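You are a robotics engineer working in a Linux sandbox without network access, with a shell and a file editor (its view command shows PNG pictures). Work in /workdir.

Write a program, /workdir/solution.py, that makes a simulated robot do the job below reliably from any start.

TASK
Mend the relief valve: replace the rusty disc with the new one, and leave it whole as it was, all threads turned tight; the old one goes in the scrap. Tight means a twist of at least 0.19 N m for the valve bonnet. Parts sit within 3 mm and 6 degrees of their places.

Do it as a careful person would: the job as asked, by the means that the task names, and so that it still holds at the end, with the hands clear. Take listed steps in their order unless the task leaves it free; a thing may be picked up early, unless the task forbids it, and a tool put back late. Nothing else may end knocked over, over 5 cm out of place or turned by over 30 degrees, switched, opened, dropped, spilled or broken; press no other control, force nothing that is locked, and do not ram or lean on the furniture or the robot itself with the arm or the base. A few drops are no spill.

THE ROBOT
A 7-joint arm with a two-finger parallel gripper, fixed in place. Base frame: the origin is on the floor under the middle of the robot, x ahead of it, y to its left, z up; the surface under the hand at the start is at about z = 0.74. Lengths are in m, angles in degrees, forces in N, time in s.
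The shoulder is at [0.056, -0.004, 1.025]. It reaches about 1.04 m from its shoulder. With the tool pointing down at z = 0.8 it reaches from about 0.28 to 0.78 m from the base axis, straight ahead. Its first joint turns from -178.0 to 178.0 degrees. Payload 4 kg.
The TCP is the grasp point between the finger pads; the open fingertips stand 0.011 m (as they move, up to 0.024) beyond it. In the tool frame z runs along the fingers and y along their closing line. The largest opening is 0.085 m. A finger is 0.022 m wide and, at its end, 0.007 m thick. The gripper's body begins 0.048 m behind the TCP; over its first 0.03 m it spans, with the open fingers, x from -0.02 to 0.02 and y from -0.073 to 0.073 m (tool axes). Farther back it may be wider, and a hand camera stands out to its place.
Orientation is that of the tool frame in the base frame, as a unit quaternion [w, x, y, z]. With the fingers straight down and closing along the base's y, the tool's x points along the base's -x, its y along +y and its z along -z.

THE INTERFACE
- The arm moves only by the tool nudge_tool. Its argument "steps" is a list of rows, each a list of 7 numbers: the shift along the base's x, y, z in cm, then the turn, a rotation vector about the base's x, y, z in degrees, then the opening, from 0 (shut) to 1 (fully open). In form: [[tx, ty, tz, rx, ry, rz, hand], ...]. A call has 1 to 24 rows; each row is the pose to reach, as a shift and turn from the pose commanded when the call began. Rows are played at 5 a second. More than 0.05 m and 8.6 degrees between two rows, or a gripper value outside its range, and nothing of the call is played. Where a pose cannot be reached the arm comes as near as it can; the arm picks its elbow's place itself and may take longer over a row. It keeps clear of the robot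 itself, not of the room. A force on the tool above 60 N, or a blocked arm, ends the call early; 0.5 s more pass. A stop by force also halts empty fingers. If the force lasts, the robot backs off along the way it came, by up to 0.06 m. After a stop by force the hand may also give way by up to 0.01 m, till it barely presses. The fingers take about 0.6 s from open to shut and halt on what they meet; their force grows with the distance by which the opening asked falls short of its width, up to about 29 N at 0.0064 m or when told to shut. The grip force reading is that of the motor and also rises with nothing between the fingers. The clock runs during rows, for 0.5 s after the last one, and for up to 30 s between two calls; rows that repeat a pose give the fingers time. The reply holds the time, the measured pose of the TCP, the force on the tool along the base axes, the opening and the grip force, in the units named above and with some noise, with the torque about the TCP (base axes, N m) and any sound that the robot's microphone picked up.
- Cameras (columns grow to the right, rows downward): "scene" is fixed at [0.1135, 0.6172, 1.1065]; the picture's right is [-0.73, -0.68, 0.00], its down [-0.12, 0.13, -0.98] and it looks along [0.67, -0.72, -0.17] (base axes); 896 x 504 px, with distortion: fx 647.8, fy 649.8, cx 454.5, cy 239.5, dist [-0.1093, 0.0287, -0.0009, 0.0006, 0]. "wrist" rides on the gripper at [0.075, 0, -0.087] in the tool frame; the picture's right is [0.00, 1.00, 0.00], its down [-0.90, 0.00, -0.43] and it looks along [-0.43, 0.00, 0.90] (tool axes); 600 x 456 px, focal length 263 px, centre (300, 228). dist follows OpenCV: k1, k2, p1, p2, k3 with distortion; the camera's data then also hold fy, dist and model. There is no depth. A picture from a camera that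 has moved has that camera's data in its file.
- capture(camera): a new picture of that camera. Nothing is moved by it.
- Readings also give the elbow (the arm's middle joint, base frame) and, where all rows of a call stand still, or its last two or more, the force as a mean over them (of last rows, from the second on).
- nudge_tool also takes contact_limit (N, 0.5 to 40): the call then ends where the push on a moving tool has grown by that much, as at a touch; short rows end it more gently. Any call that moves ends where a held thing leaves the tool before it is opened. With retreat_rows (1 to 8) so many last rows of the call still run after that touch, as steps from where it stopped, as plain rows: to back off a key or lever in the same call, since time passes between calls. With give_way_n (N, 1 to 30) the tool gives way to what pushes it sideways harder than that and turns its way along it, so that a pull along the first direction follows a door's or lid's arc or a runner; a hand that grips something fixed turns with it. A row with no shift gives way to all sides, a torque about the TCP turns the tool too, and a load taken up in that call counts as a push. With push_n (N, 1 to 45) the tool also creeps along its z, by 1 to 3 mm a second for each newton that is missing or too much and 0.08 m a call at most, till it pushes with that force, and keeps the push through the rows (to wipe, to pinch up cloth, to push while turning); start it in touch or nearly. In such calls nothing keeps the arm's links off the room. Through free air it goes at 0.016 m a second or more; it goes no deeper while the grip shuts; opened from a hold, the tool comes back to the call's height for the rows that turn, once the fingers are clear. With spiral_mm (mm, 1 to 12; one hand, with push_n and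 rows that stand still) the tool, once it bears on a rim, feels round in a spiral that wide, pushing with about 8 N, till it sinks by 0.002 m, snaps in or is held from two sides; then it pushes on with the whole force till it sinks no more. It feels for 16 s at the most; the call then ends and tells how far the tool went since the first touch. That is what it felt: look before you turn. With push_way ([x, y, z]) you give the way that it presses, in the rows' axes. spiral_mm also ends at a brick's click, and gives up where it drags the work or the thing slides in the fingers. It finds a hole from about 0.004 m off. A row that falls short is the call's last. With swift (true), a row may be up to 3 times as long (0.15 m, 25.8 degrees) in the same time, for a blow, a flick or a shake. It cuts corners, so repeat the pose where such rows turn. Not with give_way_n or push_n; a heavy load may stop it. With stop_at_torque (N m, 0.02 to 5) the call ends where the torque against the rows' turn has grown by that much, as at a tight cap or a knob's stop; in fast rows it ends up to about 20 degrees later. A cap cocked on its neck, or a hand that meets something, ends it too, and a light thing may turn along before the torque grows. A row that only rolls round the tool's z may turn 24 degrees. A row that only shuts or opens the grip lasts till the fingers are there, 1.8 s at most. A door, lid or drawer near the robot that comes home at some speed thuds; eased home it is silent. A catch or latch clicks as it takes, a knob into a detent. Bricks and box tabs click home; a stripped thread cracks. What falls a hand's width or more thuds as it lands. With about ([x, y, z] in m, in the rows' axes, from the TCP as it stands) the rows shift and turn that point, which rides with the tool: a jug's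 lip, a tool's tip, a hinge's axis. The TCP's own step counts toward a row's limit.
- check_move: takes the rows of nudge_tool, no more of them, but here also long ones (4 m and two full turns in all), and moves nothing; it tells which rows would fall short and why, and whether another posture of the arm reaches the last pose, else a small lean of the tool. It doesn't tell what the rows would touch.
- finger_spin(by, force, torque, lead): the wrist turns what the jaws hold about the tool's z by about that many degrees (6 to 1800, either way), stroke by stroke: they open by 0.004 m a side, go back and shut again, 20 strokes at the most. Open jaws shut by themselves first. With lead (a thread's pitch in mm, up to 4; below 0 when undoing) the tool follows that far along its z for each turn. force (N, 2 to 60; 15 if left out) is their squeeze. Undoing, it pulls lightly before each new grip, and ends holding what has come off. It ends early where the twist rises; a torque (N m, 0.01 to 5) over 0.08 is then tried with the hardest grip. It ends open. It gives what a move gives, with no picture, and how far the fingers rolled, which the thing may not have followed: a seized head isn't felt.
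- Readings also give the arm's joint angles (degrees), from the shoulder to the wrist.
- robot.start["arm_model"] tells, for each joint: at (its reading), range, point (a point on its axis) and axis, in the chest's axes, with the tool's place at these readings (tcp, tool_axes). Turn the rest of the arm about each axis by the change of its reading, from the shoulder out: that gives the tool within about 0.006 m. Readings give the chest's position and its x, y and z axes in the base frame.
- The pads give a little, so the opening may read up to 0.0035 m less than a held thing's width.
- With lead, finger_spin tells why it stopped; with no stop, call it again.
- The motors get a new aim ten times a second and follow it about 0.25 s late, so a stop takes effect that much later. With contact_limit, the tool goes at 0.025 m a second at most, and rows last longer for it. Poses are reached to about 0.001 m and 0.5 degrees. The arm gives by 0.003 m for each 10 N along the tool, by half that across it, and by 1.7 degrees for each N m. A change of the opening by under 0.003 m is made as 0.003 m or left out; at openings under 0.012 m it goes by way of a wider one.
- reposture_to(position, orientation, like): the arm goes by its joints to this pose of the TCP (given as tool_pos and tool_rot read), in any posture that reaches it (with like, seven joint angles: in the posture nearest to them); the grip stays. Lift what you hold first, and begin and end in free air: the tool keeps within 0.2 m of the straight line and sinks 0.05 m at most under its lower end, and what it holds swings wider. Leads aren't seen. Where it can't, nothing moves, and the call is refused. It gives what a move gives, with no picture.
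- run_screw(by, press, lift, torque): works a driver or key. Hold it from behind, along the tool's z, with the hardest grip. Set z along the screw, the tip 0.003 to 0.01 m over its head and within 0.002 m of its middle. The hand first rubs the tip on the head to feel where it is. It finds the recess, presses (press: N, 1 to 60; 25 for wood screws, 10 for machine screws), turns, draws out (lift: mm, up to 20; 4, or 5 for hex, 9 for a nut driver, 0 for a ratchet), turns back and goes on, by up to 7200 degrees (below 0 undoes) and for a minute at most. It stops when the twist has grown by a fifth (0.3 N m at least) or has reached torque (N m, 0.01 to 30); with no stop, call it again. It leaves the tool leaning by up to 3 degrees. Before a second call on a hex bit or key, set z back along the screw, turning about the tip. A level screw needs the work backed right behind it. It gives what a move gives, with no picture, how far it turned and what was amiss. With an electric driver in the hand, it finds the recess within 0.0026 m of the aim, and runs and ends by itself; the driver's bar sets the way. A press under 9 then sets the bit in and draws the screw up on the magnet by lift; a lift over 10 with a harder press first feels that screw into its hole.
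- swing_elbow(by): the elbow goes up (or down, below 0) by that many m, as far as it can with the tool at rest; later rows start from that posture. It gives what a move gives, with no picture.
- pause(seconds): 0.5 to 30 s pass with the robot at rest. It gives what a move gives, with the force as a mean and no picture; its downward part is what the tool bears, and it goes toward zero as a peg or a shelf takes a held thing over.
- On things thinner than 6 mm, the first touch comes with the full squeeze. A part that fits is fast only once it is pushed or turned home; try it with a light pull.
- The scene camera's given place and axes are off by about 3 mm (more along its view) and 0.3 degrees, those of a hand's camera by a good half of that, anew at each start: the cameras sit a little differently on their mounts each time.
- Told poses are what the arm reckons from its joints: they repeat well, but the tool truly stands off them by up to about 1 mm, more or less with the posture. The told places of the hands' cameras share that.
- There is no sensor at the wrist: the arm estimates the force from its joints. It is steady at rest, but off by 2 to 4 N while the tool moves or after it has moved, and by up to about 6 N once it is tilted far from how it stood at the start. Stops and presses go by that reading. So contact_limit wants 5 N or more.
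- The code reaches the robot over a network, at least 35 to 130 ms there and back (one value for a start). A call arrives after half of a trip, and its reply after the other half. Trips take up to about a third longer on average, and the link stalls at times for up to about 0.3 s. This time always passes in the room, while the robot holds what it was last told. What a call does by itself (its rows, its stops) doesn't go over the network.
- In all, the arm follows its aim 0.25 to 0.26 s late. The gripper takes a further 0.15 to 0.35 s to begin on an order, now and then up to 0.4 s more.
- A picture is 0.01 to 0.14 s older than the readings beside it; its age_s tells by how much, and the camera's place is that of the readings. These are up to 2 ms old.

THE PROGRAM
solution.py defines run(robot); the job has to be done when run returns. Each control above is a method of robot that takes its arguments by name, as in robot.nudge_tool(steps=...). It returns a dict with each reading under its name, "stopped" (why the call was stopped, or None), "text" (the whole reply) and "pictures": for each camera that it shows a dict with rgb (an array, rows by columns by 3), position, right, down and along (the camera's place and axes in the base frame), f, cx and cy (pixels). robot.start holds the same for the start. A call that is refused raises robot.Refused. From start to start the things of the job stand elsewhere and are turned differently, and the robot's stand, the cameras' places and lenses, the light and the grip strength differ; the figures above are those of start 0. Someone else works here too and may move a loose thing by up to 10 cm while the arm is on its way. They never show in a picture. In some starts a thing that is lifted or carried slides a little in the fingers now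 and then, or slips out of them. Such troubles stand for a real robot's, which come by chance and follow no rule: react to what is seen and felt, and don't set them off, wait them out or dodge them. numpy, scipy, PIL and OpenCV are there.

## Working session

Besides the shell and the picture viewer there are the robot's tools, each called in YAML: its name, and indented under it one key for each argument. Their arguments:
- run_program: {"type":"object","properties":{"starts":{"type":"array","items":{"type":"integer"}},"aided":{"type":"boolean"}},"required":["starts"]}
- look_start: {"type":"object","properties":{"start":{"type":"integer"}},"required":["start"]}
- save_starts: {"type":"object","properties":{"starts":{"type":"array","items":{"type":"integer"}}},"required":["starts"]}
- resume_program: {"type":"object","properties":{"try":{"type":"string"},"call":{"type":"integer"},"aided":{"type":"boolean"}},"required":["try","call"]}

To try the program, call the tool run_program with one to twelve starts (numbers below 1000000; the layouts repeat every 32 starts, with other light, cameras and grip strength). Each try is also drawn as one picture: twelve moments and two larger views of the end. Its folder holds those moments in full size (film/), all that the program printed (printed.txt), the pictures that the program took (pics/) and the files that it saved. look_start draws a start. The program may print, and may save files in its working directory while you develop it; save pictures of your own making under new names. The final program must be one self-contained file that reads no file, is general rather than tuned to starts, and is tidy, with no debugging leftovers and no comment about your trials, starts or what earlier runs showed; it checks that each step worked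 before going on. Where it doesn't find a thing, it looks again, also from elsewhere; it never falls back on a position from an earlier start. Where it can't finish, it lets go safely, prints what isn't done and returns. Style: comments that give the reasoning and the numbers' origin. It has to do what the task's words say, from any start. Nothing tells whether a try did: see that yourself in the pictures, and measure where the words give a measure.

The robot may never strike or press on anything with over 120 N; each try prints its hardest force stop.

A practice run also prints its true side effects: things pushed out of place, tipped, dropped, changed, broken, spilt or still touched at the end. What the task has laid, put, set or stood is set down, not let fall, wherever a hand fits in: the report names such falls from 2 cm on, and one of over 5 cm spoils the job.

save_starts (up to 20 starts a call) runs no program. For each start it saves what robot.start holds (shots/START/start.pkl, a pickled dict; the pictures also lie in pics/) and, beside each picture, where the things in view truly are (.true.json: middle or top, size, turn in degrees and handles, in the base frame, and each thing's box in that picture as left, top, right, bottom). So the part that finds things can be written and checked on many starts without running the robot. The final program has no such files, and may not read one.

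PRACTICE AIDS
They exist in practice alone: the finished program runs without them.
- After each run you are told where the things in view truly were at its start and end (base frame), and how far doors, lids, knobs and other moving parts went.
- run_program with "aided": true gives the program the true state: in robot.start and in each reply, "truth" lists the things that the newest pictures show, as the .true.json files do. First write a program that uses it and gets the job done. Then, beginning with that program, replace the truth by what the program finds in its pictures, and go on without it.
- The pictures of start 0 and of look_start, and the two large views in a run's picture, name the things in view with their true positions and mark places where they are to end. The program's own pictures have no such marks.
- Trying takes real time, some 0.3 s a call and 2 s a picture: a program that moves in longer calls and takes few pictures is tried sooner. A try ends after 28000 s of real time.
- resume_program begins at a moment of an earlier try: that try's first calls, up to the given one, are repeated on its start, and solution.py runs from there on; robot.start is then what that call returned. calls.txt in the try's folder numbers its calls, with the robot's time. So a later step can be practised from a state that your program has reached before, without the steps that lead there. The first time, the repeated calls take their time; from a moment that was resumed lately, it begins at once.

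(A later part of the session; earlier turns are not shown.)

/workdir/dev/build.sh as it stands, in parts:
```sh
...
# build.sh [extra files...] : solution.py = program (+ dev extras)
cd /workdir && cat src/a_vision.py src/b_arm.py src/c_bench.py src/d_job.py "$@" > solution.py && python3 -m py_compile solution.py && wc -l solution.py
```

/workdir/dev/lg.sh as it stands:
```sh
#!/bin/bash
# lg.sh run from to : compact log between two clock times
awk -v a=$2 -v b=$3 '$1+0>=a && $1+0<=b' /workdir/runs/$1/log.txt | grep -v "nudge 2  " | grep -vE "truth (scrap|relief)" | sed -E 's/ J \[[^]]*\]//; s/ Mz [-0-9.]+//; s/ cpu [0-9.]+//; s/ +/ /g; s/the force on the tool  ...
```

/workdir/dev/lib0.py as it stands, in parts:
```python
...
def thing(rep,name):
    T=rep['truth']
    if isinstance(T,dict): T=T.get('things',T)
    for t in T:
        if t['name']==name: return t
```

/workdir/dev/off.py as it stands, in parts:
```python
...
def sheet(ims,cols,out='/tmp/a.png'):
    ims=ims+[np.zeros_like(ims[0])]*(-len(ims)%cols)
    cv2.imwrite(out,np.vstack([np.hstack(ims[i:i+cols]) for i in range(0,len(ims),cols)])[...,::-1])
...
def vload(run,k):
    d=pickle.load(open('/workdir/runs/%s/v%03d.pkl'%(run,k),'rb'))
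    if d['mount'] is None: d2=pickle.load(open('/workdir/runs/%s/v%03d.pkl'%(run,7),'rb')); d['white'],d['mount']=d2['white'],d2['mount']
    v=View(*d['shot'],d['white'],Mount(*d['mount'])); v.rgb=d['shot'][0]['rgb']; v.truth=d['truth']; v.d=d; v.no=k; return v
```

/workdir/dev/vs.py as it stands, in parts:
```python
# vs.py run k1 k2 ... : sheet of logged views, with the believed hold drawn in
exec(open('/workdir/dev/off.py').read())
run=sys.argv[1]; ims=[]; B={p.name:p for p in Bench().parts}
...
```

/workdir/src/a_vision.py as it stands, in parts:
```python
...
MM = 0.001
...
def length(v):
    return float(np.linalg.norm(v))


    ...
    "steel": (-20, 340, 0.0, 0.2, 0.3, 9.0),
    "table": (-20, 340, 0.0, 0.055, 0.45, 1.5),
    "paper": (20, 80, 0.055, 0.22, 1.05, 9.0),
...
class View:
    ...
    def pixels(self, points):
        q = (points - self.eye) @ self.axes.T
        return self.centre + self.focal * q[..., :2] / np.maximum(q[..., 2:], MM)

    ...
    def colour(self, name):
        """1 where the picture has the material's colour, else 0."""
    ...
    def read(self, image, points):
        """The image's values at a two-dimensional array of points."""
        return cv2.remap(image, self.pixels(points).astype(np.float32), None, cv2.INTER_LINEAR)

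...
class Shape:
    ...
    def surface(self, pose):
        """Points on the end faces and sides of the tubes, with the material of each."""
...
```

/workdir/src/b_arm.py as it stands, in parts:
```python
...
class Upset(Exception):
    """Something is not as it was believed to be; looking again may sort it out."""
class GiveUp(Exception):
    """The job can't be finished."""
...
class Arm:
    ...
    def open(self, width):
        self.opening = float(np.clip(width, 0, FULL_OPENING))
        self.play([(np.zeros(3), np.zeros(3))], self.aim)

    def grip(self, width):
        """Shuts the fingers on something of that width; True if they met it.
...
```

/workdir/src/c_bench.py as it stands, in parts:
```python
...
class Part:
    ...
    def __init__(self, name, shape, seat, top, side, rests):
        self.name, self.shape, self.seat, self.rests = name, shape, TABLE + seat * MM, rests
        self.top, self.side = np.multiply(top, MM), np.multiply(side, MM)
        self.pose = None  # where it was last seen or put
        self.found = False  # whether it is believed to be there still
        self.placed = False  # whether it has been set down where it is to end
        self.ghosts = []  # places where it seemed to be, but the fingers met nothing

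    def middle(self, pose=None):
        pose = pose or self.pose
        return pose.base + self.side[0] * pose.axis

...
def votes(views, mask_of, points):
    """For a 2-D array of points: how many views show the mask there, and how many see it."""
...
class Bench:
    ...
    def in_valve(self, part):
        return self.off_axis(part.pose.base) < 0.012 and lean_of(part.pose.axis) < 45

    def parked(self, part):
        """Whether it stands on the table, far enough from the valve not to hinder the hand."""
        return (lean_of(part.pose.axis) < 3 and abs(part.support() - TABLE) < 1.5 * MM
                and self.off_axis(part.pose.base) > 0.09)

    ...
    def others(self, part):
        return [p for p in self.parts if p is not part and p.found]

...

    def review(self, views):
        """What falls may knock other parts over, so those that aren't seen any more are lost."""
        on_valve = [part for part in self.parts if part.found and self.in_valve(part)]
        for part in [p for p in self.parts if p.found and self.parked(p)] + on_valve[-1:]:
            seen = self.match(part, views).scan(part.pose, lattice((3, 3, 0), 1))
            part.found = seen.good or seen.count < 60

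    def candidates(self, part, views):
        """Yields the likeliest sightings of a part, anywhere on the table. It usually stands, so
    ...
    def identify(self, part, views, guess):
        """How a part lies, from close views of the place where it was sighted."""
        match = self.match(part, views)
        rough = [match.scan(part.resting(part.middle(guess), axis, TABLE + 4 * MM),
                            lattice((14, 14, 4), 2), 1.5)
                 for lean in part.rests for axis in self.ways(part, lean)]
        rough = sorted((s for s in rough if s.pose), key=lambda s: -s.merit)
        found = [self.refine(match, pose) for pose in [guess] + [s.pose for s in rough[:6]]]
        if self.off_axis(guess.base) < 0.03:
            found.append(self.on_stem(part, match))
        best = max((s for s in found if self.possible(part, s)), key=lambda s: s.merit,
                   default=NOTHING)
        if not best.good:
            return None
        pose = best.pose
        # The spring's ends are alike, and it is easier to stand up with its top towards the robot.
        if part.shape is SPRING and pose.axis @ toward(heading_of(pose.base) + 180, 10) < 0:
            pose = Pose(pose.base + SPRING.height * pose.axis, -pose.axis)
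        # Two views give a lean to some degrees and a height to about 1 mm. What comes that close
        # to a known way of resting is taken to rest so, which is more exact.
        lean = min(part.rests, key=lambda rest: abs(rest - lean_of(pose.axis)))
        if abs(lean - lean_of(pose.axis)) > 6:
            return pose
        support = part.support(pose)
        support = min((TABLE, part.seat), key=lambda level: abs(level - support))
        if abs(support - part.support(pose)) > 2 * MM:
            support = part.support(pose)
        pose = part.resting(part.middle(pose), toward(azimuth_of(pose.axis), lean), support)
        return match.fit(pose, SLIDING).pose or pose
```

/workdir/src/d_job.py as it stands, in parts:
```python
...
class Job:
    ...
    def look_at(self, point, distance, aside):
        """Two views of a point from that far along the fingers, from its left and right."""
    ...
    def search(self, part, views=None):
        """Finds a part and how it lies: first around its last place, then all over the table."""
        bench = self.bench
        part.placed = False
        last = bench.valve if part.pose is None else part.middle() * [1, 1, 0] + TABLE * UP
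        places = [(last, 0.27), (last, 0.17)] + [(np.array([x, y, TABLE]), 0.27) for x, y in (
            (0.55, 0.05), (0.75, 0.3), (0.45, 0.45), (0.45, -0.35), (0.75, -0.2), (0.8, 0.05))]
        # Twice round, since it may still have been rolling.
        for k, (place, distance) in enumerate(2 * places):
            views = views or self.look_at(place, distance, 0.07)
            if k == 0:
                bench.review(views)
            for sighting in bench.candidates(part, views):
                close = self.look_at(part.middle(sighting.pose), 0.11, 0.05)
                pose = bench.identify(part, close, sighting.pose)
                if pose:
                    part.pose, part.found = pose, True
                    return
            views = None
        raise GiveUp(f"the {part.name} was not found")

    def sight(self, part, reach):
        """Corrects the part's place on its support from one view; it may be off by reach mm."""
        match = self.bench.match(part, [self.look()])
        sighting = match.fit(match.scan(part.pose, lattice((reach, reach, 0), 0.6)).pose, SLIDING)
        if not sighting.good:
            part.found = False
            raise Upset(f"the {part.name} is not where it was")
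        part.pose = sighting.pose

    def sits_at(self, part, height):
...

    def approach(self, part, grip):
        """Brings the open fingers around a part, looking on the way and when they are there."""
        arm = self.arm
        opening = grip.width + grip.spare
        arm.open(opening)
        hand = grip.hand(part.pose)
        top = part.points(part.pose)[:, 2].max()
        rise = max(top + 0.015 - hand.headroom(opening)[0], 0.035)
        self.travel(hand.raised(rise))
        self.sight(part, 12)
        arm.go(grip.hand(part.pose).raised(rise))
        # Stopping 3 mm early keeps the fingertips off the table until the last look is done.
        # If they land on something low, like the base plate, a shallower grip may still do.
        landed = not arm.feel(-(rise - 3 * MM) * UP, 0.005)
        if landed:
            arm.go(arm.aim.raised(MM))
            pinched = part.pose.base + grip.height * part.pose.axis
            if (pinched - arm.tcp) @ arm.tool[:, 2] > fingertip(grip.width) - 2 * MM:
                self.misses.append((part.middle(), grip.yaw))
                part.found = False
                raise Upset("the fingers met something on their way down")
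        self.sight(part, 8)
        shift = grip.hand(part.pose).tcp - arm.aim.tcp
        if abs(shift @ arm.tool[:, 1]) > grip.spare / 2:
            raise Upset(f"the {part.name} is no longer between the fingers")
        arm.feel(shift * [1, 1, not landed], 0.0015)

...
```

```bash
cd /workdir; python3 - <<'E'
import re
def sub(f,a,b,n=1):
    s=open(f).read(); assert s.count(a)>=1,(f,a); assert n!=1 or s.count(a)==1,(f,a,s.count(a)); open(f,'w').write(s.replace(a,b))
A,B,C,D=['src/'+x for x in ('a_vision.py','b_arm.py','c_bench.py','d_job.py')]
sub(A,'''    "table": (-20''','''    "dull": (-20, 340, 0.0, 0.2, 0.0, 0.8),
    "table": (-20''')
sub(C,'''        on_valve = [part for part in self.parts if part.found and self.in_valve(part)]
        for part in [p for p in self.parts if p.found and self.parked(p)] + on_valve[-1:]:
''','''        for part in [p for p in self.parts if p.found and self.parked(p)]:
''')
sub(C,'''        pose = best.pose
        # The spring's''','''        pose = best.pose
        # The ring on the spare part's pad is as big as a spring plate, but dull all over.
        dull, seen = votes(views, lambda view: view.colour("dull"), part.shape.surface(pose)[0][None])
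        if dull.sum() > 0.92 * seen.sum():
            return None
        # The spring's''')
sub(D,'''        # Twice round, since it may still have been rolling.
        for k, (place, distance) in enumerate(2 * places):
            views = views or self.look_at(place, distance, 0.07)
            if k == 0:
                bench.review(views)
            for sighting in bench.candidates(part, views):
                close = self.look_at(part.middle(sighting.pose), 0.11, 0.05)
                pose = bench.identify(part, close, sighting.pose)
                if pose:
                    part.pose, part.found = pose, True
                    return
            views = None
        raise GiveUp(f"the {part.name} was not found")
''','''        # Twice round, since it may still have been rolling, or a ghost was the real thing.
        for _ in range(2):
            for place, distance in places:
                views = views or self.look_at(place, distance, 0.07)
                for sighting in bench.candidates(part, views):
                    close = self.look_at(part.middle(sighting.pose), 0.11, 0.05)
                    pose = bench.identify(part, close, sighting.pose)
                    if pose:
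                        part.pose, part.found = pose, True
                        return bench.review(part, views)
                views = None
            part.ghosts = []
        raise GiveUp(f"the {part.name} was not found")
''')
sub(C,'''    def review(self, views):
        """What falls may knock other parts over, so those that aren't seen any more are lost."""
        for part in [p for p in self.parts if p.found and self.parked(p)]:
''','''    def review(self, fallen, views):
        """What falls may knock other parts over, so those that aren't seen any more are lost."""
        for part in filter(self.parked, self.others(fallen)):
''')
sub(D,'''                self.misses.append((part.middle(), grip.yaw))
                part.found = False
                raise Upset("the fingers met something on their way down")''','''                self.note_miss(part, grip)
                raise Upset("the fingers met something on their way down")''')
sub(D,'''            part.found = False
            part.ghosts = [part.middle()] if arm.width < grip.width - 5 * MM else []
            self.misses.append((part.middle(), grip.yaw))
            raise''','''            self.note_miss(part, grip)
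            raise''')
sub(D,'''    def approach(self, part, grip):''','''    def note_miss(self, part, grip):
        """A place where the fingers miss twice may well hold something else."""
        if any(length(place - part.middle()) < 0.01 for place, _ in self.misses):
            part.ghosts.append(part.middle())
        self.misses.append((part.middle(), grip.yaw))
        part.found = False

    def approach(self, part, grip):''')
sub(C,"# places where it seemed to be, but the fingers met nothing","# places where it seemed to be, but could not be gripped")
E
cat /tmp/cfg.py; dev/build.sh dev/harness.py dev/drops.py /tmp/cfg.py
```

```text
SEED, MAXDROPS, RATE = 1, 3, {'': 0.09}
1873 solution.py
```

run_program:
  starts: [13,17,18,20,21,22]
  aided: true

```text
start 13: the program ran to its end; ended at 825 s after 615 calls; force stops 0; side effects: none; picture: runs/015_start13/film.png
truly, at the start (base frame, m): new disc middle [0.592, 0.185, 0.792], turned -29.0 degrees; valve bonnet middle [0.68, 0.1, 0.858], turned -90.0 degrees; scrap top [0.69, -0.21, 0.744], turned -90.0 degrees
truly, at the end (base frame, m): valve bonnet middle [0.68, 0.1, 0.858], turned 20.0 degrees; rusty disc middle [0.69, -0.21, 0.796], turned -112.0 degrees; scrap top [0.69, -0.21, 0.744], turned -90.0 degrees; relief valve leaflet middle [0.921, 0.162, 0.873], turned -78.0 degrees; scrap tray middle [0.69, -0.21, 0.755], turned -90.0 degrees
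The valve has its new disc and is tight; the rusty disc is in the scrap.
t=825 views=116 ['309 DROP rusty disc', '453 DROP spindle guide', '493 DROP spindle guide']

start 17: the program ran to its end; ended at 1823 s after 1127 calls; force stops 0; side effects: none; picture: runs/015_start17/film.png
truly, at the start (base frame, m): new disc middle [0.786, 0.187, 0.792], turned 16.0 degrees; valve bonnet middle [0.68, 0.25, 0.858], turned -90.0 degrees; scrap top [0.69, -0.06, 0.744], turned -90.0 degrees; scrap tray middle [0.69, -0.06, 0.755], turned -90.0 degrees
truly, at the end (base frame, m): new disc middle [0.786, 0.187, 0.792], turned 16.0 degrees; spindle guide middle [0.681, 0.25, 0.813], turned -92.0 degrees; spring plate middle [0.68, 0.25, 0.835], turned -90.0 degrees; valve spring middle [0.68, 0.25, 0.856], turned -90.0 degrees; spring plate middle [0.68, 0.25, 0.877], turned -90.0 degrees; valve bonnet middle [0.756, 0.536, 0.764], turned -150.0 degrees; scrap top [0.69, -0.06, 0.744], turned -90.0 degrees; relief valve leaflet middle [0.998, 0.365, 0.873], turned -92.0 degrees
Stopped: the bonnet is out of reach. Not done: scrap the rusty disc; fit the new disc; fit the spindle guide; fit the lower spring plate; fit the spring; fit the upper spring plate; fit the bonnet; tighten the bonnet.
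t=1823 views=271 ['130 stopped in row 9: the held thing left the tool; ', '271 stopped in row 11: the held thing left the tool;', '385 the bonnet is out of reach', '412 the bonnet is out of reach', '450 the bonnet is out of reach', '491 the bonnet is out of reach', '530 the bonnet is out of reach', '568 the bonnet is out of reach', '606 the bonnet is out of reach', '644 the bonnet is out of reach', '682 the bonnet is out of reach', '723 the bonnet is out of reach', '762 the bonnet is out of reach', '801 the bonnet is out of reach', '839 the bonnet is out of reach', '879 the bonnet is out of reach', '922 the bonnet is out of reach', '963 the bonnet is out of reach', '1001 the bonnet is out of reach', '1040 the bonnet is out of reach', '1078 the bonnet is out of reach', '1115 the bonnet is out of reach', '1152 the bonnet is out of reach', '1190 the bonnet is out of reach', '1232 the bonnet is out of reach', '1272 the bonnet is out of reach', '1312 the bonnet is out of reach', '1350 the bonnet is out of reach', '1390 the bonnet is out of reach', '1430 the bonnet is out of reach', '1469 the bonnet is out of reach', '1507 the bonnet is out of reach', '1544 the bonnet is out of reach', '1585 the bonnet is out of reach', '1624 the bonnet is out of reach', '1663 the bonnet is out of reach', '1701 the bonnet is out of reach', '1739 the bonnet is out of reach', '1776 the bonnet is out of reach', '1814 the bonnet is out of reach']

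start 18: the program ran to its end; ended at 887 s after 656 calls; force stops 0; side effects: none; picture: runs/015_start18/film.png
truly, at the start (base frame, m): new disc middle [0.772, 0.041, 0.792], turned -177.0 degrees; valve bonnet middle [0.68, 0.15, 0.858], turned -90.0 degrees; scrap top [0.69, -0.16, 0.744], turned -90.0 degrees
truly, at the end (base frame, m): valve bonnet middle [0.68, 0.15, 0.858], turned -87.0 degrees; rusty disc middle [0.691, -0.159, 0.796], turned -117.0 degrees; scrap top [0.69, -0.16, 0.744], turned -90.0 degrees; relief valve leaflet middle [0.981, 0.1, 0.873], turned -92.0 degrees; scrap tray middle [0.69, -0.16, 0.755], turned -90.0 degrees
The valve has its new disc and is tight; the rusty disc is in the scrap.
t=887 views=124 ['192 DROP spring', '461 stopped in row 6: the held thing left the tool; ', '498 the spring is not where it was', '540 the spring is not where it was', '575 the spring is not where it was', '637 the spring is not where it was', '646 a pose is out of reach']

start 20: the program ran to its end; ended at 906 s after 647 calls; force stops 0; side effects: none; picture: runs/015_start20/film.png
truly, at the start (base frame, m): new disc middle [0.693, -0.06, 0.792], turned 37.0 degrees; valve bonnet middle [0.68, 0.05, 0.858], turned -90.0 degrees; scrap top [0.69, -0.26, 0.744], turned -90.0 degrees
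truly, at the end (base frame, m): valve bonnet middle [0.68, 0.05, 0.858], turned -102.0 degrees; rusty disc middle [0.691, -0.26, 0.796], turned -116.0 degrees; scrap top [0.69, -0.26, 0.744], turned -90.0 degrees; relief valve leaflet middle [0.982, 0.082, 0.873], turned -76.0 degrees; scrap tray middle [0.69, -0.26, 0.755], turned -90.0 degrees
The valve has its new disc and is tight; the rusty disc is in the scrap.
t=906 views=127 ['123 DROP bonnet', '230 stopped in row 11: the held thing left the tool;', '270 DROP spindle guide', '318 DROP spindle guide', '461 the spindle guide has slid in the fingers', '522 the spindle guide has slid in the fingers', '530 stopped in row 6: the held thing left the tool; ']

start 21: the program ran to its end; ended at 1273 s after 923 calls; force stops 0; side effects: none; picture: runs/015_start21/film.png
truly, at the start (base frame, m): new disc middle [0.646, -0.098, 0.792], turned 95.0 degrees; valve bonnet middle [0.68, 0.05, 0.858], turned -90.0 degrees; scrap top [0.69, -0.26, 0.744], turned -90.0 degrees
truly, at the end (base frame, m): valve bonnet middle [0.68, 0.05, 0.858], turned -84.0 degrees; rusty disc middle [0.69, -0.261, 0.796], turned -118.0 degrees; scrap top [0.69, -0.26, 0.744], turned -90.0 degrees; relief valve leaflet middle [0.935, -0.074, 0.873], turned -85.0 degrees; scrap tray middle [0.69, -0.26, 0.755], turned -90.0 degrees
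The valve has its new disc and is tight; the rusty disc is in the scrap.
t=1273 views=184 ['252 DROP spindle guide', '536 DROP upper spring plate', '1144 a pose is out of reach']

start 22: the program ran to its end; ended at 2433 s after 1854 calls; force stops 0; side effects: none; picture: runs/015_start22/film.png
truly, at the start (base frame, m): new disc middle [0.703, 0.153, 0.792], turned 77.0 degrees; valve bonnet middle [0.68, 0.05, 0.858], turned -90.0 degrees; scrap top [0.69, -0.26, 0.744], turned -90.0 degrees
truly, at the end (base frame, m): new disc middle [0.68, 0.05, 0.836], turned 69.0 degrees; spindle guide middle [0.68, 0.05, 0.813], turned -86.0 degrees; spring plate middle [0.68, 0.05, 0.835], turned -70.0 degrees; valve spring middle [0.679, 0.05, 0.856], turned -89.0 degrees; spring plate middle [0.606, 0.179, 0.756], turned -117.0 degrees; valve bonnet middle [0.541, 0.04, 0.8], turned -73.0 degrees; rusty disc middle [0.691, -0.261, 0.796], turned -117.0 degrees; relief valve leaflet middle [0.934, 0.091, 0.873], turned -94.0 degrees
Stopped: the upper spring plate was not found. Not done: fit the upper spring plate; fit the bonnet; tighten the bonnet.
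t=2433 views=412 ['214 stopped in row 4: the held thing left the tool; ', '252 stopped in row 5: the held thing left the tool; ', '399 the new disc has slid in the fingers', '589 the upper spring plate is not where it was', '633 stopped in row 12: the held thing left the tool;', '985 the upper spring plate is not where it was', '1183 the upper spring plate is not where it was', '1654 the upper spring plate is not where it was', '1940 the upper spring plate is not where it was', '2430 the upper spring plate was not found']
```

```bash
cd /workdir; dev/lg.sh 015_start17 120 415 170 | grep -vE "^ ?[0-9.]+ (\. nudge|> travel|view|< look_at|> look_at)" | head -120
```

```text
 122.5 fit [v11] S(P([0.6793 0.2488 0.803 ] lean 0.1 az -67) e0.57 c0.88 n284 m5.5) moved [-0.2 -0.1 0. ]
 124.1 > set_aside
 124.1 > lift_clear
 126.1 > check_hold
 127.2 truth spindle guide [0.68, 0.25, 0.813] 0
 127.2 truth valve bonnet [0.681, 0.25, 0.955] 0
 127.2 fit [v12] S(P([0.6796 0.2485 0.8958] lean 0.1 az -73) e0.54 c0.90 n284 m5.1) moved [-0.2 -0. 0. ]
 127.2 < check_hold = True
 127.2 < can_visit H([0.6291 0.3794 0.8203] 34 5.1) = True
 127.2 < plan_set_aside = H([0.6291 0.3794 0.8203] 34 5.1)
 129.9 !! Upset travel stopped in row 9: the held thing left the tool
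 129.9 > recover
 133.7 > search bonnet
 137.0 truth spring plate [0.68, 0.25, 0.835] 0
 137.0 truth valve spring [0.68, 0.25, 0.856] 0
 137.0 truth spring plate [0.68, 0.25, 0.877] 180
 137.0 truth valve bonnet [0.646, 0.416, 0.764] 95
 137.0 truth rusty disc [0.68, 0.25, 0.835] 0
 139.8 candidate S(P([0.6801 0.2483 0.8019] lean 7.0 az 119) e0.43 c0.70 n282 m2.7)
 148.6 < identify bonnet [v15, v16] P([0.6801 0.2483 0.8019] lean 7.0 az 119) = None
 148.6 candidate S(P([0.6243 0.3593 0.7677] lean 94.3 az 68) e0.50 c0.96 n363 m5.4)
 167.9 fit [v17, v18] S(P([0.6235 0.3603 0.769 ] lean 94.0 az 67) e0.46 c0.92 n453 m5.1) moved [ 0. 0.2 -0. ]
 167.9 < identify bonnet [v17, v18] P([0.6243 0.3593 0.7677] lean 94.3 az 68) = P([0.6235 0.3603 0.769 ] lean 94.0 az 67)
 167.9 > transfer bonnet table
 167.9 < can_visit H([0.6406 0.4014 0.77 ] 67 6.0) = True
 167.9 > pick bonnet G(yaw 67 tilt 6 pinch [0. 0. 4.2] spare 22)
 167.9 > approach bonnet G(yaw 67 tilt 6 pinch [0. 0. 4.2] spare 22)
 178.5 fit [v19] S(P([0.624 0.3601 0.769 ] lean 94.0 az 67) e0.41 c0.89 n349 m3.5) moved [-0.1 -0.2 -0. ]
 183.9 fit [v20] S(P([0.6243 0.3606 0.769 ] lean 94.0 az 68) e0.41 c0.90 n372 m3.7) moved [ 0.3 -0.2 0. ]
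 188.2 truth valve bonnet [0.646, 0.415, 0.764] 95
 188.2 fit [v21] S(P([0.6241 0.3606 0.769 ] lean 94.0 az 67) e0.40 c0.88 n316 m3.1) moved [ 0.3 -0.1 0. ]
 189.8 > set_aside
 189.8 > lift_clear
 190.8 > check_hold
 191.9 truth valve bonnet [0.647, 0.416, 0.793] 95
 191.9 fit [v22] S(P([0.6246 0.3611 0.7985] lean 94.2 az 68) e0.40 c0.89 n316 m3.2) moved [ 0.1 -0. 0. ]
 191.9 < check_hold = True
 191.9 < can_visit H([0.5692 0.1604 0.77 ] -28 6.2) = True
 191.9 < plan_set_aside = H([0.5692 0.1604 0.77 ] -28 6.2)
 198.4 > check_hold
 199.6 truth valve bonnet [0.582, 0.154, 0.803] 95
 199.6 fit [v23] S(P([0.5295 0.1803 0.8093] lean 94.0 az -27) e0.34 c0.89 n304 m2.2) moved [-0.1 -0. -0. ]
 199.6 < check_hold = True
 199.6 > set_down H([0.5692 0.1604 0.77 ] -28 6.2) 0.7400
 206.6 < let_go = bonnet
 206.6 < set_down = bonnet
 206.6 > search bonnet
 211.6 truth valve bonnet [0.583, 0.155, 0.764] 95
 215.2 candidate S(P([0.6799 0.2491 0.7985] lean 2.0 az 42) e0.51 c0.80 n149 m3.1)
 223.7 < identify bonnet [v26, v27] P([0.6799 0.2491 0.7985] lean 2.0 az 42) = None
 223.7 candidate S(P([0.5296 0.18 0.7688] lean 94.4 az -26) e0.40 c0.94 n354 m3.5)
 243.2 fit [v28, v29] S(P([0.5308 0.1818 0.769 ] lean 94.0 az -28) e0.40 c0.94 n512 m4.3) moved [ 0.4 0.2 -0. ]
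 243.2 < identify bonnet [v28, v29] P([0.5296 0.18 0.7688] lean 94.4 az -26) = P([0.5308 0.1818 0.769 ] lean 94.0 az -28)
 243.2 > transfer bonnet table
 243.2 < can_visit H([0.5724 0.16 0.7694] -28 -30.0) = True
 243.2 > pick bonnet G(yaw -28 tilt -30 pinch [0. 0. 4.2] spare 22)
 243.2 > approach bonnet G(yaw -28 tilt -30 pinch [0. 0. 4.2] spare 22)
 254.2 fit [v30] S(P([0.5314 0.1822 0.769 ] lean 94.0 az -28) e0.50 c0.97 n310 m5.2) moved [-0. -0.2 -0. ]
 259.6 fit [v31] S(P([0.5315 0.1823 0.769 ] lean 94.0 az -28) e0.53 c0.88 n321 m5.1) moved [ 0.1 0.1 -0. ]
 263.5 truth valve bonnet [0.583, 0.156, 0.764] 94
 263.5 fit [v32] S(P([0.5309 0.1822 0.7689] lean 94.1 az -27) e0.54 c0.91 n296 m5.2) moved [ 0.1 -0. -0. ]
 265.3 > set_aside
 265.3 > lift_clear
 266.3 > check_hold
 267.4 truth valve bonnet [0.583, 0.155, 0.794] 95
 267.4 fit [v33] S(P([0.5306 0.1819 0.7991] lean 94.1 az -27) e0.55 c0.91 n297 m5.4) moved [-0.1 -0.1 -0. ]
 267.4 < check_hold = True
 267.4 < can_visit H([0.6265 0.378 0.7877] 34 64.2) = True
 267.4 < plan_set_aside = H([0.6265 0.378 0.7877] 34 64.2)
 271.4 !! Upset travel stopped in row 11: the held thing left the tool
 271.4 > recover
 275.2 > search bonnet
 280.1 truth spindle guide [0.681, 0.25, 0.813] 0
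 280.1 truth valve bonnet [0.756, 0.536, 0.764] 95
 280.1 truth rusty disc [0.681, 0.249, 0.835] 0
 283.7 no more candidates
 294.2 candidate S(P([0.7834 0.2051 0.7667] lean 93.5 az -32) e0.30 c0.47 n84 m0.5)
 309.0 < identify bonnet [v38, v39] P([0.7834 0.2051 0.7667] lean 93.5 az -32) = None
 309.0 no more candidates
 322.7 candidate S(P([0.6803 0.2488 0.7991] lean 2.0 az -56) e0.55 c0.90 n93 m3.1)
 331.6 < identify bonnet [v42, v43] P([0.6803 0.2488 0.7991] lean 2.0 az -56) = None
 331.6 candidate S(P([0.6778 0.218 0.7778] lean 93.3 az 9) e0.43 c0.92 n74 m1.8)
 347.3 < identify bonnet [v44, v45] P([0.6778 0.218 0.7778] lean 93.3 az 9) = None
 347.3 no more candidates
 355.9 candidate S(P([0.6821 0.2485 0.7955] lean 21.9 az 176) e0.47 c0.80 n171 m2.9)
 364.3 < identify bonnet [v48, v49] P([0.6821 0.2485 0.7955] lean 21.9 az 176) = None
 364.3 candidate S(P([0.7236 0.5835 0.7693] lean 94.3 az -57) e0.45 c0.97 n260 m3.9)
 384.8 fit [v50, v51] S(P([0.7236 0.5838 0.769 ] lean 94.0 az -57) e0.44 c0.96 n557 m5.5) moved [-0. -0. 0.]
 384.8 < identify bonnet [v50, v51] P([0.7236 0.5835 0.7693] lean 94.3 az -57) = P([0.7236 0.5838 0.769 ] lean 94.0 az -57)
 384.8 > transfer bonnet table
 384.8 !! Upset transfer the bonnet is out of reach
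 384.8 > recover
 391.5 > search bonnet
 398.2 candidate S(P([0.7239 0.5843 0.7667] lean 94.4 az -57) e0.44 c0.93 n377 m4.4)
 411.5 fit [v54, v55] S(P([0.7238 0.5839 0.769 ] lean 94.0 az -57) e0.45 c0.96 n560 m5.6) moved [-0. -0.1 0. ]
 411.5 < identify bonnet [v54, v55] P([0.7239 0.5843 0.7667] lean 94.4 az -57) = P([0.7238 0.5839 0.769 ] lean 94.0 az -57)
 411.5 > transfer bonnet table
 411.5 !! Upset transfer the bonnet is out of reach
 411.5 > recover
```

View /workdir/runs/015_start17/film.png

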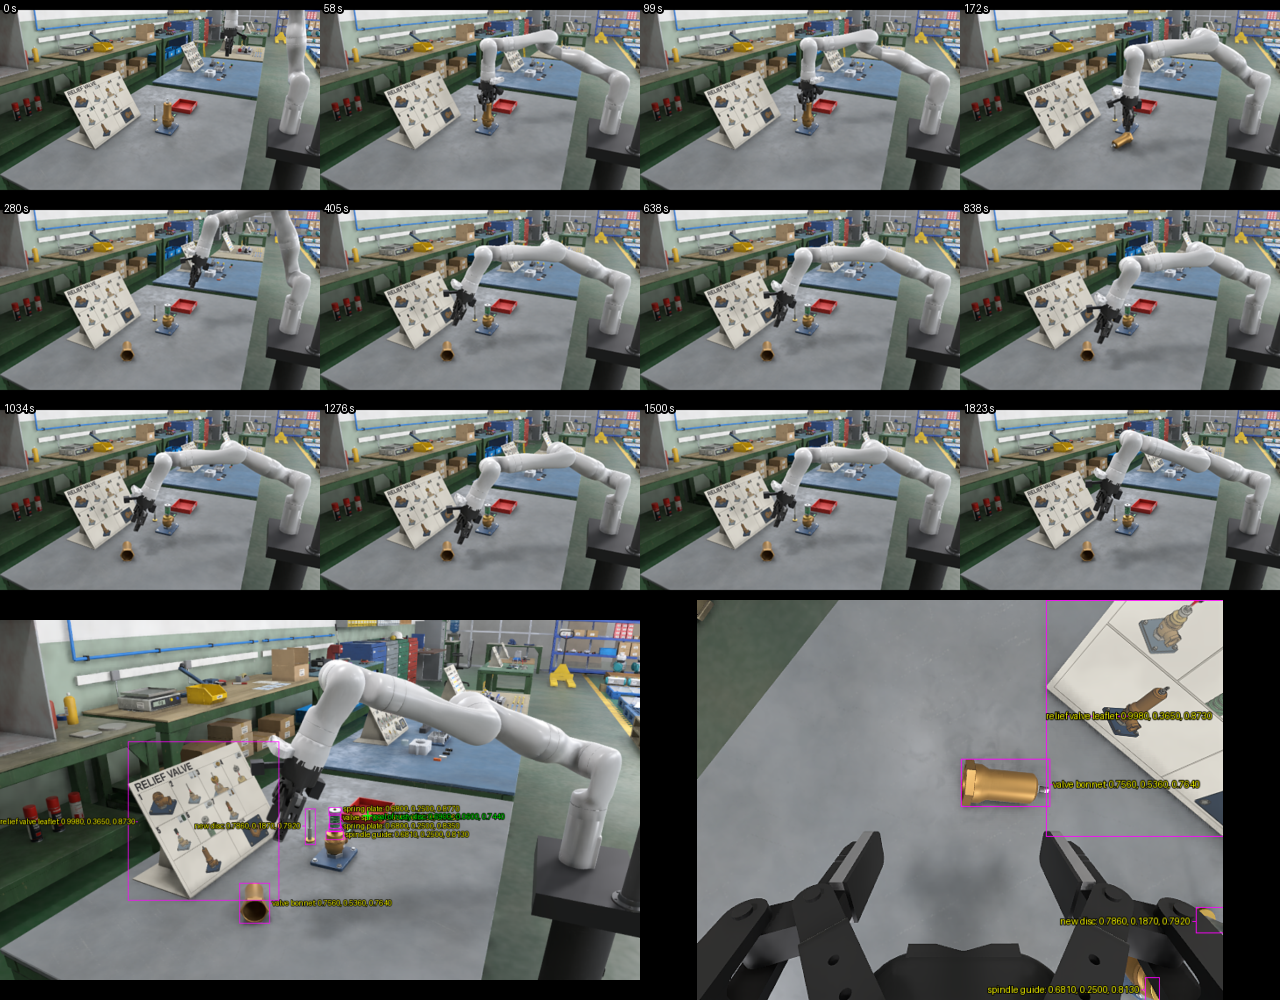

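```bash
cd /workdir; cat > dev/ev.sh <<'E'
#!/bin/bash
# ev.sh run from to [part]: only the decisions
/workdir/dev/lg.sh $1 $2 $3 ${5:-150} | grep -E "!!|DROP|> (transfer|search|pick|unwind|insert|scrap|rake|drag)|identify|plan_set|truth ${4:-NONE}|< check_hold = False" | sed -E 's/\[v[0-9]+, v([0-9]+)\] P\([^)]*\)/v\1/'
E
chmod +x dev/ev.sh; dev/ev.sh 015_start22 620 1250 "spring plate"
```

```text
 628.6 > insert
 633.0 !! Upset travel stopped in row 12: the held thing left the tool
 636.6 > search upper spring plate
 639.1 truth spring plate [0.479, -0.017, 0.747] 0
 642.0 truth spring plate [0.68, 0.05, 0.835] 0
 653.1 truth spring plate [0.479, -0.017, 0.747] 0
 653.1 < identify upper spring plate v103 = None
 666.4 < identify upper spring plate v105 = None
 671.3 truth spring plate [0.68, 0.05, 0.835] 0
 671.3 truth spring plate [0.479, -0.017, 0.747] 0
 674.2 truth spring plate [0.68, 0.05, 0.835] 0
 685.1 truth spring plate [0.479, -0.017, 0.747] 0
 685.1 < identify upper spring plate v109 = None
 691.4 truth spring plate [0.68, 0.05, 0.835] 0
 691.4 truth spring plate [0.479, -0.017, 0.747] 0
 695.8 truth spring plate [0.68, 0.05, 0.835] 0
 695.8 truth spring plate [0.479, -0.017, 0.747] 0
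 695.8 < identify upper spring plate v111 = None
 701.4 truth spring plate [0.68, 0.05, 0.835] 0
 701.4 truth spring plate [0.479, -0.017, 0.747] 0
 704.3 truth spring plate [0.68, 0.05, 0.835] 0
 704.3 truth spring plate [0.479, -0.017, 0.747] 0
 714.1 < identify upper spring plate v115 = P([ 0.4784 -0.0172 0.7518] lean 180.0 az 160)
 714.1 > transfer upper spring plate table
 714.1 > pick upper spring plate G(yaw 60 tilt 51 pinch [-8.5 0. 20.8] spare 22)
 725.2 truth spring plate [0.68, 0.05, 0.835] 0
 725.2 truth spring plate [0.479, -0.017, 0.747] 0
 737.5 truth spring plate [0.68, 0.05, 0.835] 0
 737.5 truth spring plate [0.48, -0.017, 0.779] 0
 737.5 < plan_set_aside = H([0.5914 0.1894 0.7667] 153 -38.9)
 746.4 truth spring plate [0.606, 0.182, 0.795] 91
 746.4 < check_hold = False
 750.0 < plan_set_aside = H([0.5907 0.1896 0.7669] 153 -40.9)
 754.1 truth spring plate [0.606, 0.182, 0.796] 93
 761.5 > search upper spring plate
 770.4 truth spring plate [0.68, 0.05, 0.835] 0
 770.4 truth spring plate [0.606, 0.179, 0.756] 90
 773.3 truth spring plate [0.68, 0.05, 0.835] 0
 773.3 truth spring plate [0.606, 0.179, 0.756] 90
 780.7 truth spring plate [0.68, 0.05, 0.835] 0
 785.7 truth spring plate [0.606, 0.179, 0.756] 90
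 785.7 < identify upper spring plate v126 = None
 800.0 < identify upper spring plate v128 = None
 806.0 truth spring plate [0.68, 0.05, 0.835] 0
 806.0 truth spring plate [0.606, 0.179, 0.756] 90
 822.6 truth spring plate [0.68, 0.05, 0.835] 0
 822.6 truth spring plate [0.606, 0.179, 0.756] 90
 822.6 < identify upper spring plate v132 = None
 834.4 truth spring plate [0.68, 0.05, 0.835] 0
 834.4 truth spring plate [0.606, 0.179, 0.756] 90
 834.4 < identify upper spring plate v134 = None
 840.0 truth spring plate [0.68, 0.05, 0.835] 0
 840.0 truth spring plate [0.606, 0.179, 0.756] 90
 842.8 truth spring plate [0.68, 0.05, 0.835] 0
 842.8 truth spring plate [0.606, 0.179, 0.756] 90
 850.0 truth spring plate [0.68, 0.05, 0.835] 0
 854.7 truth spring plate [0.606, 0.179, 0.756] 90
 854.7 < identify upper spring plate v138 = None
 867.8 < identify upper spring plate v140 = None
 874.3 truth spring plate [0.68, 0.05, 0.835] 0
 874.3 truth spring plate [0.606, 0.179, 0.756] 90
 877.2 truth spring plate [0.68, 0.05, 0.835] 0
 886.3 truth spring plate [0.606, 0.179, 0.756] 90
 890.8 truth spring plate [0.68, 0.05, 0.835] 0
 890.8 < identify upper spring plate v144 = None
 897.2 truth spring plate [0.606, 0.179, 0.756] 90
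 914.4 < identify upper spring plate v148 = None
 937.8 truth spring plate [0.68, 0.05, 0.835] 0
 937.8 truth spring plate [0.606, 0.179, 0.756] 90
 937.8 < identify upper spring plate v152 = None
 952.6 < identify upper spring plate v154 = None
 957.0 truth spring plate [0.68, 0.05, 0.835] 0
 957.0 truth spring plate [0.606, 0.179, 0.756] 90
 960.6 truth spring plate [0.68, 0.05, 0.835] 0
 968.4 truth spring plate [0.606, 0.179, 0.756] 90
 974.8 < identify upper spring plate v158 = P([0.8445 0.2037 0.7481] lean 90.0 az 2)
 974.8 > transfer upper spring plate table
 974.8 > pick upper spring plate G(yaw 2 tilt 60 pinch [-0.5 0. 12.4] spare 22)
 984.8 !! Upset approach the upper spring plate is not where it was
 988.6 > search upper spring plate
 994.3 truth spring plate [0.68, 0.05, 0.835] 0
 994.3 truth spring plate [0.606, 0.179, 0.756] 90
 997.3 truth spring plate [0.68, 0.05, 0.835] 0
 997.3 truth spring plate [0.606, 0.179, 0.756] 90
1002.5 truth spring plate [0.68, 0.05, 0.835] 0
1002.5 truth spring plate [0.606, 0.179, 0.756] 90
1005.1 truth spring plate [0.68, 0.05, 0.835] 0
1005.1 truth spring plate [0.606, 0.179, 0.756] 90
1005.1 < identify upper spring plate v163 = None
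1011.9 truth spring plate [0.68, 0.05, 0.835] 0
1011.9 truth spring plate [0.606, 0.179, 0.756] 90
1015.5 truth spring plate [0.68, 0.05, 0.835] 0
1015.5 truth spring plate [0.606, 0.179, 0.756] 90
1015.5 < identify upper spring plate v165 = None
1032.1 truth spring plate [0.68, 0.05, 0.835] 0
1032.1 truth spring plate [0.606, 0.179, 0.756] 90
1035.5 truth spring plate [0.68, 0.05, 0.835] 0
1035.5 truth spring plate [0.606, 0.179, 0.756] 90
1035.5 < identify upper spring plate v169 = None
1041.1 truth spring plate [0.68, 0.05, 0.835] 0
1041.1 truth spring plate [0.606, 0.179, 0.756] 90
1044.0 truth spring plate [0.68, 0.05, 0.835] 0
1044.0 truth spring plate [0.606, 0.179, 0.756] 90
1055.3 truth spring plate [0.68, 0.05, 0.835] 0
1055.3 truth spring plate [0.606, 0.179, 0.756] 90
1055.3 < identify upper spring plate v173 = None
1067.8 < identify upper spring plate v175 = None
1074.3 truth spring plate [0.68, 0.05, 0.835] 0
1074.3 truth spring plate [0.606, 0.179, 0.756] 90
1077.4 truth spring plate [0.68, 0.05, 0.835] 0
1086.7 truth spring plate [0.606, 0.179, 0.756] 90
1091.1 < identify upper spring plate v179 = None
1115.3 < identify upper spring plate v183 = None
1138.5 truth spring plate [0.68, 0.05, 0.835] 0
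1138.5 truth spring plate [0.606, 0.179, 0.756] 90
1138.5 < identify upper spring plate v187 = None
1151.6 < identify upper spring plate v189 = None
1156.5 truth spring plate [0.68, 0.05, 0.835] 0
1156.5 truth spring plate [0.606, 0.179, 0.756] 90
1160.2 truth spring plate [0.68, 0.05, 0.835] 0
1160.2 truth spring plate [0.606, 0.179, 0.756] 90
1167.8 truth spring plate [0.68, 0.05, 0.835] 0
1172.5 < identify upper spring plate v193 = P([ 0.8313 -0.0202 0.7596] lean 90.0 az -2)
1172.5 > transfer upper spring plate table
1175.0 > pick upper spring plate G(yaw -2 tilt 60 pinch [-0.5 0. 12.4] spare 22)
1183.4 !! Upset approach the upper spring plate is not where it was
1187.4 > search upper spring plate
1193.8 truth spring plate [0.606, 0.179, 0.756] 90
1196.7 truth spring plate [0.68, 0.05, 0.835] 0
1196.7 truth spring plate [0.606, 0.179, 0.756] 90
1208.1 truth spring plate [0.68, 0.05, 0.835] 0
1208.1 truth spring plate [0.606, 0.179, 0.756] 90
1208.1 < identify upper spring plate v198 = None
1222.2 < identify upper spring plate v200 = None
1233.6 truth spring plate [0.68, 0.05, 0.835] 0
1243.6 truth spring plate [0.606, 0.179, 0.756] 90
1243.6 < identify upper spring plate v204 = None
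```

```bash
cd /workdir; dev/ev.sh 015_start21 530 900 "spring plate" | head -50; dev/lg.sh 015_start21 1135 1150 250;  dev/ev.sh 015_start18 455 700 "valve spring"; dev/lg.sh 015_start18 636 650 250
```

```text
 531.2 > insert
 535.8 DROP upper spring plate [0.6914 0.1054 0.9206]
 535.8 !! Upset travel DROP upper spring plate
 539.9 > search upper spring plate
 542.5 truth spring plate [0.68, 0.05, 0.835] 0
 542.5 truth spring plate [0.694, 0.228, 0.747] 0
 545.4 truth spring plate [0.68, 0.05, 0.835] 0
 545.4 truth spring plate [0.694, 0.228, 0.747] 0
 555.7 < identify upper spring plate v84 = P([0.6932 0.2293 0.754 ] lean 180.0 az 52)
 555.7 > transfer upper spring plate table
 555.7 > pick upper spring plate G(yaw -30 tilt 51 pinch [-8.5 0. 20.8] spare 22)
 566.0 truth spring plate [0.68, 0.05, 0.835] 0
 566.0 truth spring plate [0.694, 0.228, 0.747] 0
 574.6 truth spring plate [0.693, 0.228, 0.747] 0
 578.3 truth spring plate [0.693, 0.228, 0.777] 0
 578.3 < plan_set_aside = H([ 0.5781 -0.0699 0.7663] -95 -39.4)
 587.0 truth spring plate [0.579, -0.053, 0.795] 90
 596.0 > search upper spring plate
 603.0 truth spring plate [0.68, 0.05, 0.835] 0
 603.0 truth spring plate [0.583, -0.053, 0.756] 90
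 605.8 truth spring plate [0.68, 0.05, 0.835] 0
 605.8 truth spring plate [0.583, -0.053, 0.756] 90
 618.3 truth spring plate [0.68, 0.05, 0.835] 0
 618.3 truth spring plate [0.583, -0.053, 0.756] 90
 618.3 < identify upper spring plate v93 = None
 631.5 < identify upper spring plate v95 = None
 636.0 truth spring plate [0.68, 0.05, 0.835] 0
 636.0 truth spring plate [0.583, -0.053, 0.756] 90
 638.9 truth spring plate [0.68, 0.05, 0.835] 0
 638.9 truth spring plate [0.583, -0.053, 0.756] 90
 649.1 truth spring plate [0.68, 0.05, 0.835] 0
 649.1 truth spring plate [0.583, -0.053, 0.756] 90
 649.1 < identify upper spring plate v99 = None
 657.5 truth spring plate [0.68, 0.05, 0.835] 0
 662.5 truth spring plate [0.583, -0.053, 0.756] 90
 662.5 < identify upper spring plate v101 = None
 668.3 truth spring plate [0.68, 0.05, 0.835] 0
 668.3 truth spring plate [0.583, -0.053, 0.756] 90
 671.9 truth spring plate [0.68, 0.05, 0.835] 0
 671.9 truth spring plate [0.583, -0.053, 0.756] 90
 684.7 truth spring plate [0.68, 0.05, 0.835] 0
 684.7 truth spring plate [0.583, -0.053, 0.756] 90
 684.7 < identify upper spring plate v105 = None
 692.4 truth spring plate [0.68, 0.05, 0.835] 0
 692.4 truth spring plate [0.583, -0.053, 0.756] 90
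 696.7 < identify upper spring plate v107 = None
 701.6 truth spring plate [0.68, 0.05, 0.835] 0
 704.4 truth spring plate [0.583, -0.053, 0.756] 90
 712.5 truth spring plate [0.68, 0.05, 0.835] 0
 712.5 truth spring plate [0.583, -0.053, 0.756] 90
1136.3 . nudge 6 [0.6794, 0.0504, 0.882] F [-0.4, -0.4, -0.9] w 0.0588
1137.1 . nudge 1 [0.6796, 0.0508, 0.8816] F [-0.3, -0.8, -1.3] w 0.0588
1138.5 . nudge 1 [0.6795, 0.0507, 0.8814] F [-0.3, -0.8, -1.3] w 0.0424
1143.6 . nudge 12 [0.6802, 0.0505, 0.8805] F [2.5, -0.8, 1.2] w 0.042 out of reach, approached as far as the arm can: row 8 (row 8: joint 7 at its end (1 is at the shoulder); short by 0.0 m and 15.0 degrees)
1143.6 !! Upset stroke a pose is out of reach
1143.6 > recover
1144.8 . nudge 1 [0.6791, 0.0511, 0.8811] F [-0.2, 0.9, 0.9] w 0.054
1147.5 > unwind
 458.2 > insert
 461.3 !! Upset travel stopped in row 6: the held thing left the tool
 465.0 > search spring
 477.9 truth valve spring [0.537, -0.014, 0.755] 90
 483.3 < identify spring v74 = P([ 0.5326 -0.033 0.7469] lean 83.2 az 82)
 483.3 > transfer spring table
 483.3 > pick spring G(yaw -98 tilt 33 pinch [ 0. 0. 13.] spare 22)
 498.2 !! Upset approach the spring is not where it was
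 502.0 > search spring
 521.9 < identify spring v80 = P([0.5381 0.0054 0.7518] lean 90.0 az -95)
 521.9 > transfer spring table
 521.9 > pick spring G(yaw 85 tilt 39 pinch [-1.5 0. 14.8] spare 22)
 539.9 truth valve spring [0.537, -0.015, 0.754] 90
 539.9 !! Upset pick the spring is not where it was
 543.8 > search spring
 557.4 truth valve spring [0.533, -0.014, 0.755] 90
 561.7 < identify spring v87 = P([ 0.5302 -0.033 0.7505] lean 90.0 az 85)
 561.7 > transfer spring table
 561.7 > pick spring G(yaw -95 tilt 39 pinch [-1.5 0. 14.8] spare 22)
 575.3 !! Upset approach the spring is not where it was
 579.2 > search spring
 597.5 < identify spring v93 = P([0.5345 0.0044 0.7541] lean 90.0 az -95)
 597.5 > transfer spring table
 597.5 > pick spring G(yaw 85 tilt 39 pinch [-1.5 0. 14.8] spare 22)
 614.6 truth valve spring [0.534, -0.015, 0.754] 90
 618.1 truth valve spring [0.533, -0.014, 0.784] 90
 618.1 < plan_set_aside = H([0.7393 0.2748 0.7669] 156 -50.9)
 627.9 truth valve spring [0.75, 0.271, 0.8] 179
 637.3 !! Upset set_down the spring is not where it was
 641.1 > search spring
 646.1 !! Upset travel a pose is out of reach
 649.8 > unwind
 654.6 > search spring
 668.4 < identify spring v103 = P([0.7502 0.2711 0.74 ] lean 0.0 az -169)
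 668.4 > transfer spring valve
 668.4 > pick spring G(yaw 21 tilt 10 pinch [ 0. 0. 11.4] spare 22)
 684.0 truth valve spring [0.75, 0.272, 0.759] 180
 685.5 > insert
 636.2 . nudge 1 [0.7394, 0.2755, 0.766] F [3.2, -1.4, -0.6] w 0.0504
 636.2 < let_go = spring
 637.3 view 99 [0.7395 0.2755 0.7661] w 0.0504
 637.3 fit [v99] S(P([0.7571 0.2681 0.74 ] lean 0.0 az 132) e0.26 c0.86 n144 m0.6) moved [ 1. -0.2 -0. ]
 637.3 !! Upset set_down the spring is not where it was
 637.3 > recover
 638.6 . nudge 1 [0.7395, 0.2755, 0.7661] F [3.2, -1.4, -0.6] w 0.0624
 641.1 > search spring
 641.1 > look_at [0.7501 0.2707 0.74 ] 0.2700 0.0700
 641.1 > travel H([0.7106 0.18 1.0008] 21 15.0)
 642.7 . nudge 5 [0.7389, 0.2746, 0.8961] F [2.7, -1.9, -1.7] w 0.0624
 646.1 . nudge 22 [0.7275, 0.2412, 0.8962] F [2.1, 1.5, -1.0] w 0.0624 out of reach, approached as far as the arm can: row 10 (row 10: joint 4 at its end (1 is at the shoulder); short by 0.003 m and 6.0 degrees)
 646.1 !! Upset travel a pose is out of reach
 646.1 > recover
 647.2 . nudge 1 [0.7275, 0.2412, 0.8962] F [2.2, 1.6, -1.0] w 0.0744
 649.8 > unwind
```

```bash
cd /workdir; dev/lg.sh 015_start22 636 655 150 | grep -E "cand|view|ident"; dev/lg.sh 015_start22 761 790 150 | grep -E "cand|view|ident"; dev/lg.sh 015_start21 596 620 150 | grep -E "cand|view|ident"; cat > /tmp/t3.py <<'E'
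exec(open('/workdir/dev/off.py').read())
def crop(v,c,half=45,S=4,label=''):
    u=v.pixels(np.array(c)[None])[0]; o=np.round(u).astype(int)-half
    im=cv2.warpAffine(v.rgb,np.array([[S,0,-o[0]*S],[0,S,-o[1]*S]],float),(int(2*half*S),int(2*half*S)),flags=cv2.INTER_CUBIC)
    cv2.putText(im,label,(3,14),0,0.45,(0,255,255),1); return im
ims=[]
for run,ks,c in (('015_start22',(100,101,102,103),(0.479,-0.017,0.747)),('015_start22',(123,124,125,126),(0.606,0.179,0.756)),('015_start21',(90,91,92,93),(0.583,-0.053,0.756))):
    for k in ks: ims.append(crop(vload(run,k),c,label='%s %d'%(run,k)))
sheet(ims,4)
E
python3 /tmp/t3.py
```

```text
 639.1 view 100 [ 0.5809 -0.0678 1.0002] w 0.0349
 642.0 view 101 [0.5807 0.0722 1.0008] w 0.0349
 642.0 candidate S(P([ 0.7302 -0.1206 0.7362] lean 1.8 az 127) e0.41 c1.00 n115 m2.3)
 648.6 view 102 [ 0.721 -0.1699 0.8558] w 0.0349
 653.1 view 103 [ 0.7392 -0.0712 0.9301] w 0.0349
 653.1 < identify upper spring plate [v102, v103] P([ 0.7302 -0.1206 0.7362] lean 1.8 az 127) = None
 653.1 candidate S(P([ 0.6102 -0.2856 0.7556] lean 91.4 az 0) e0.56 c0.73 n181 m3.6)
 770.4 view 123 [0.5654 0.0915 1.0007] w 0.0544
 773.3 view 124 [0.5221 0.2243 1.0009] w 0.0544
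 773.3 candidate S(P([ 0.7251 -0.1119 0.7482] lean 2.4 az -72) e0.38 c1.00 n68 m1.5)
 780.7 view 125 [ 0.7175 -0.1617 0.8674] w 0.0544
 785.7 view 126 [ 0.7332 -0.062 0.8912] w 0.0540
 785.7 < identify upper spring plate [v125, v126] P([ 0.7251 -0.1119 0.7482] lean 2.4 az -72) = None
 785.7 candidate S(P([ 0.6091 -0.2847 0.7546] lean 88.6 az -3) e0.56 c0.82 n74 m2.5)
 603.0 view 90 [ 0.5042 -0.1125 1.0008] w 0.0540
 605.8 view 91 [0.5175 0.0266 1.0007] w 0.0540
 605.8 candidate S(P([ 0.7303 -0.12 0.7383] lean 1.5 az 101) e0.45 c1.00 n110 m2.6)
 612.3 view 92 [ 0.7121 -0.1676 0.8569] w 0.0540
 618.3 view 93 [ 0.7295 -0.0687 0.8978] w 0.0540
 618.3 < identify upper spring plate [v92, v93] P([ 0.7303 -0.12 0.7383] lean 1.5 az 101) = None
 618.3 candidate S(P([ 0.6127 -0.275 0.7596] lean 84.2 az -2) e0.51 c0.86 n152 m3.3)
```

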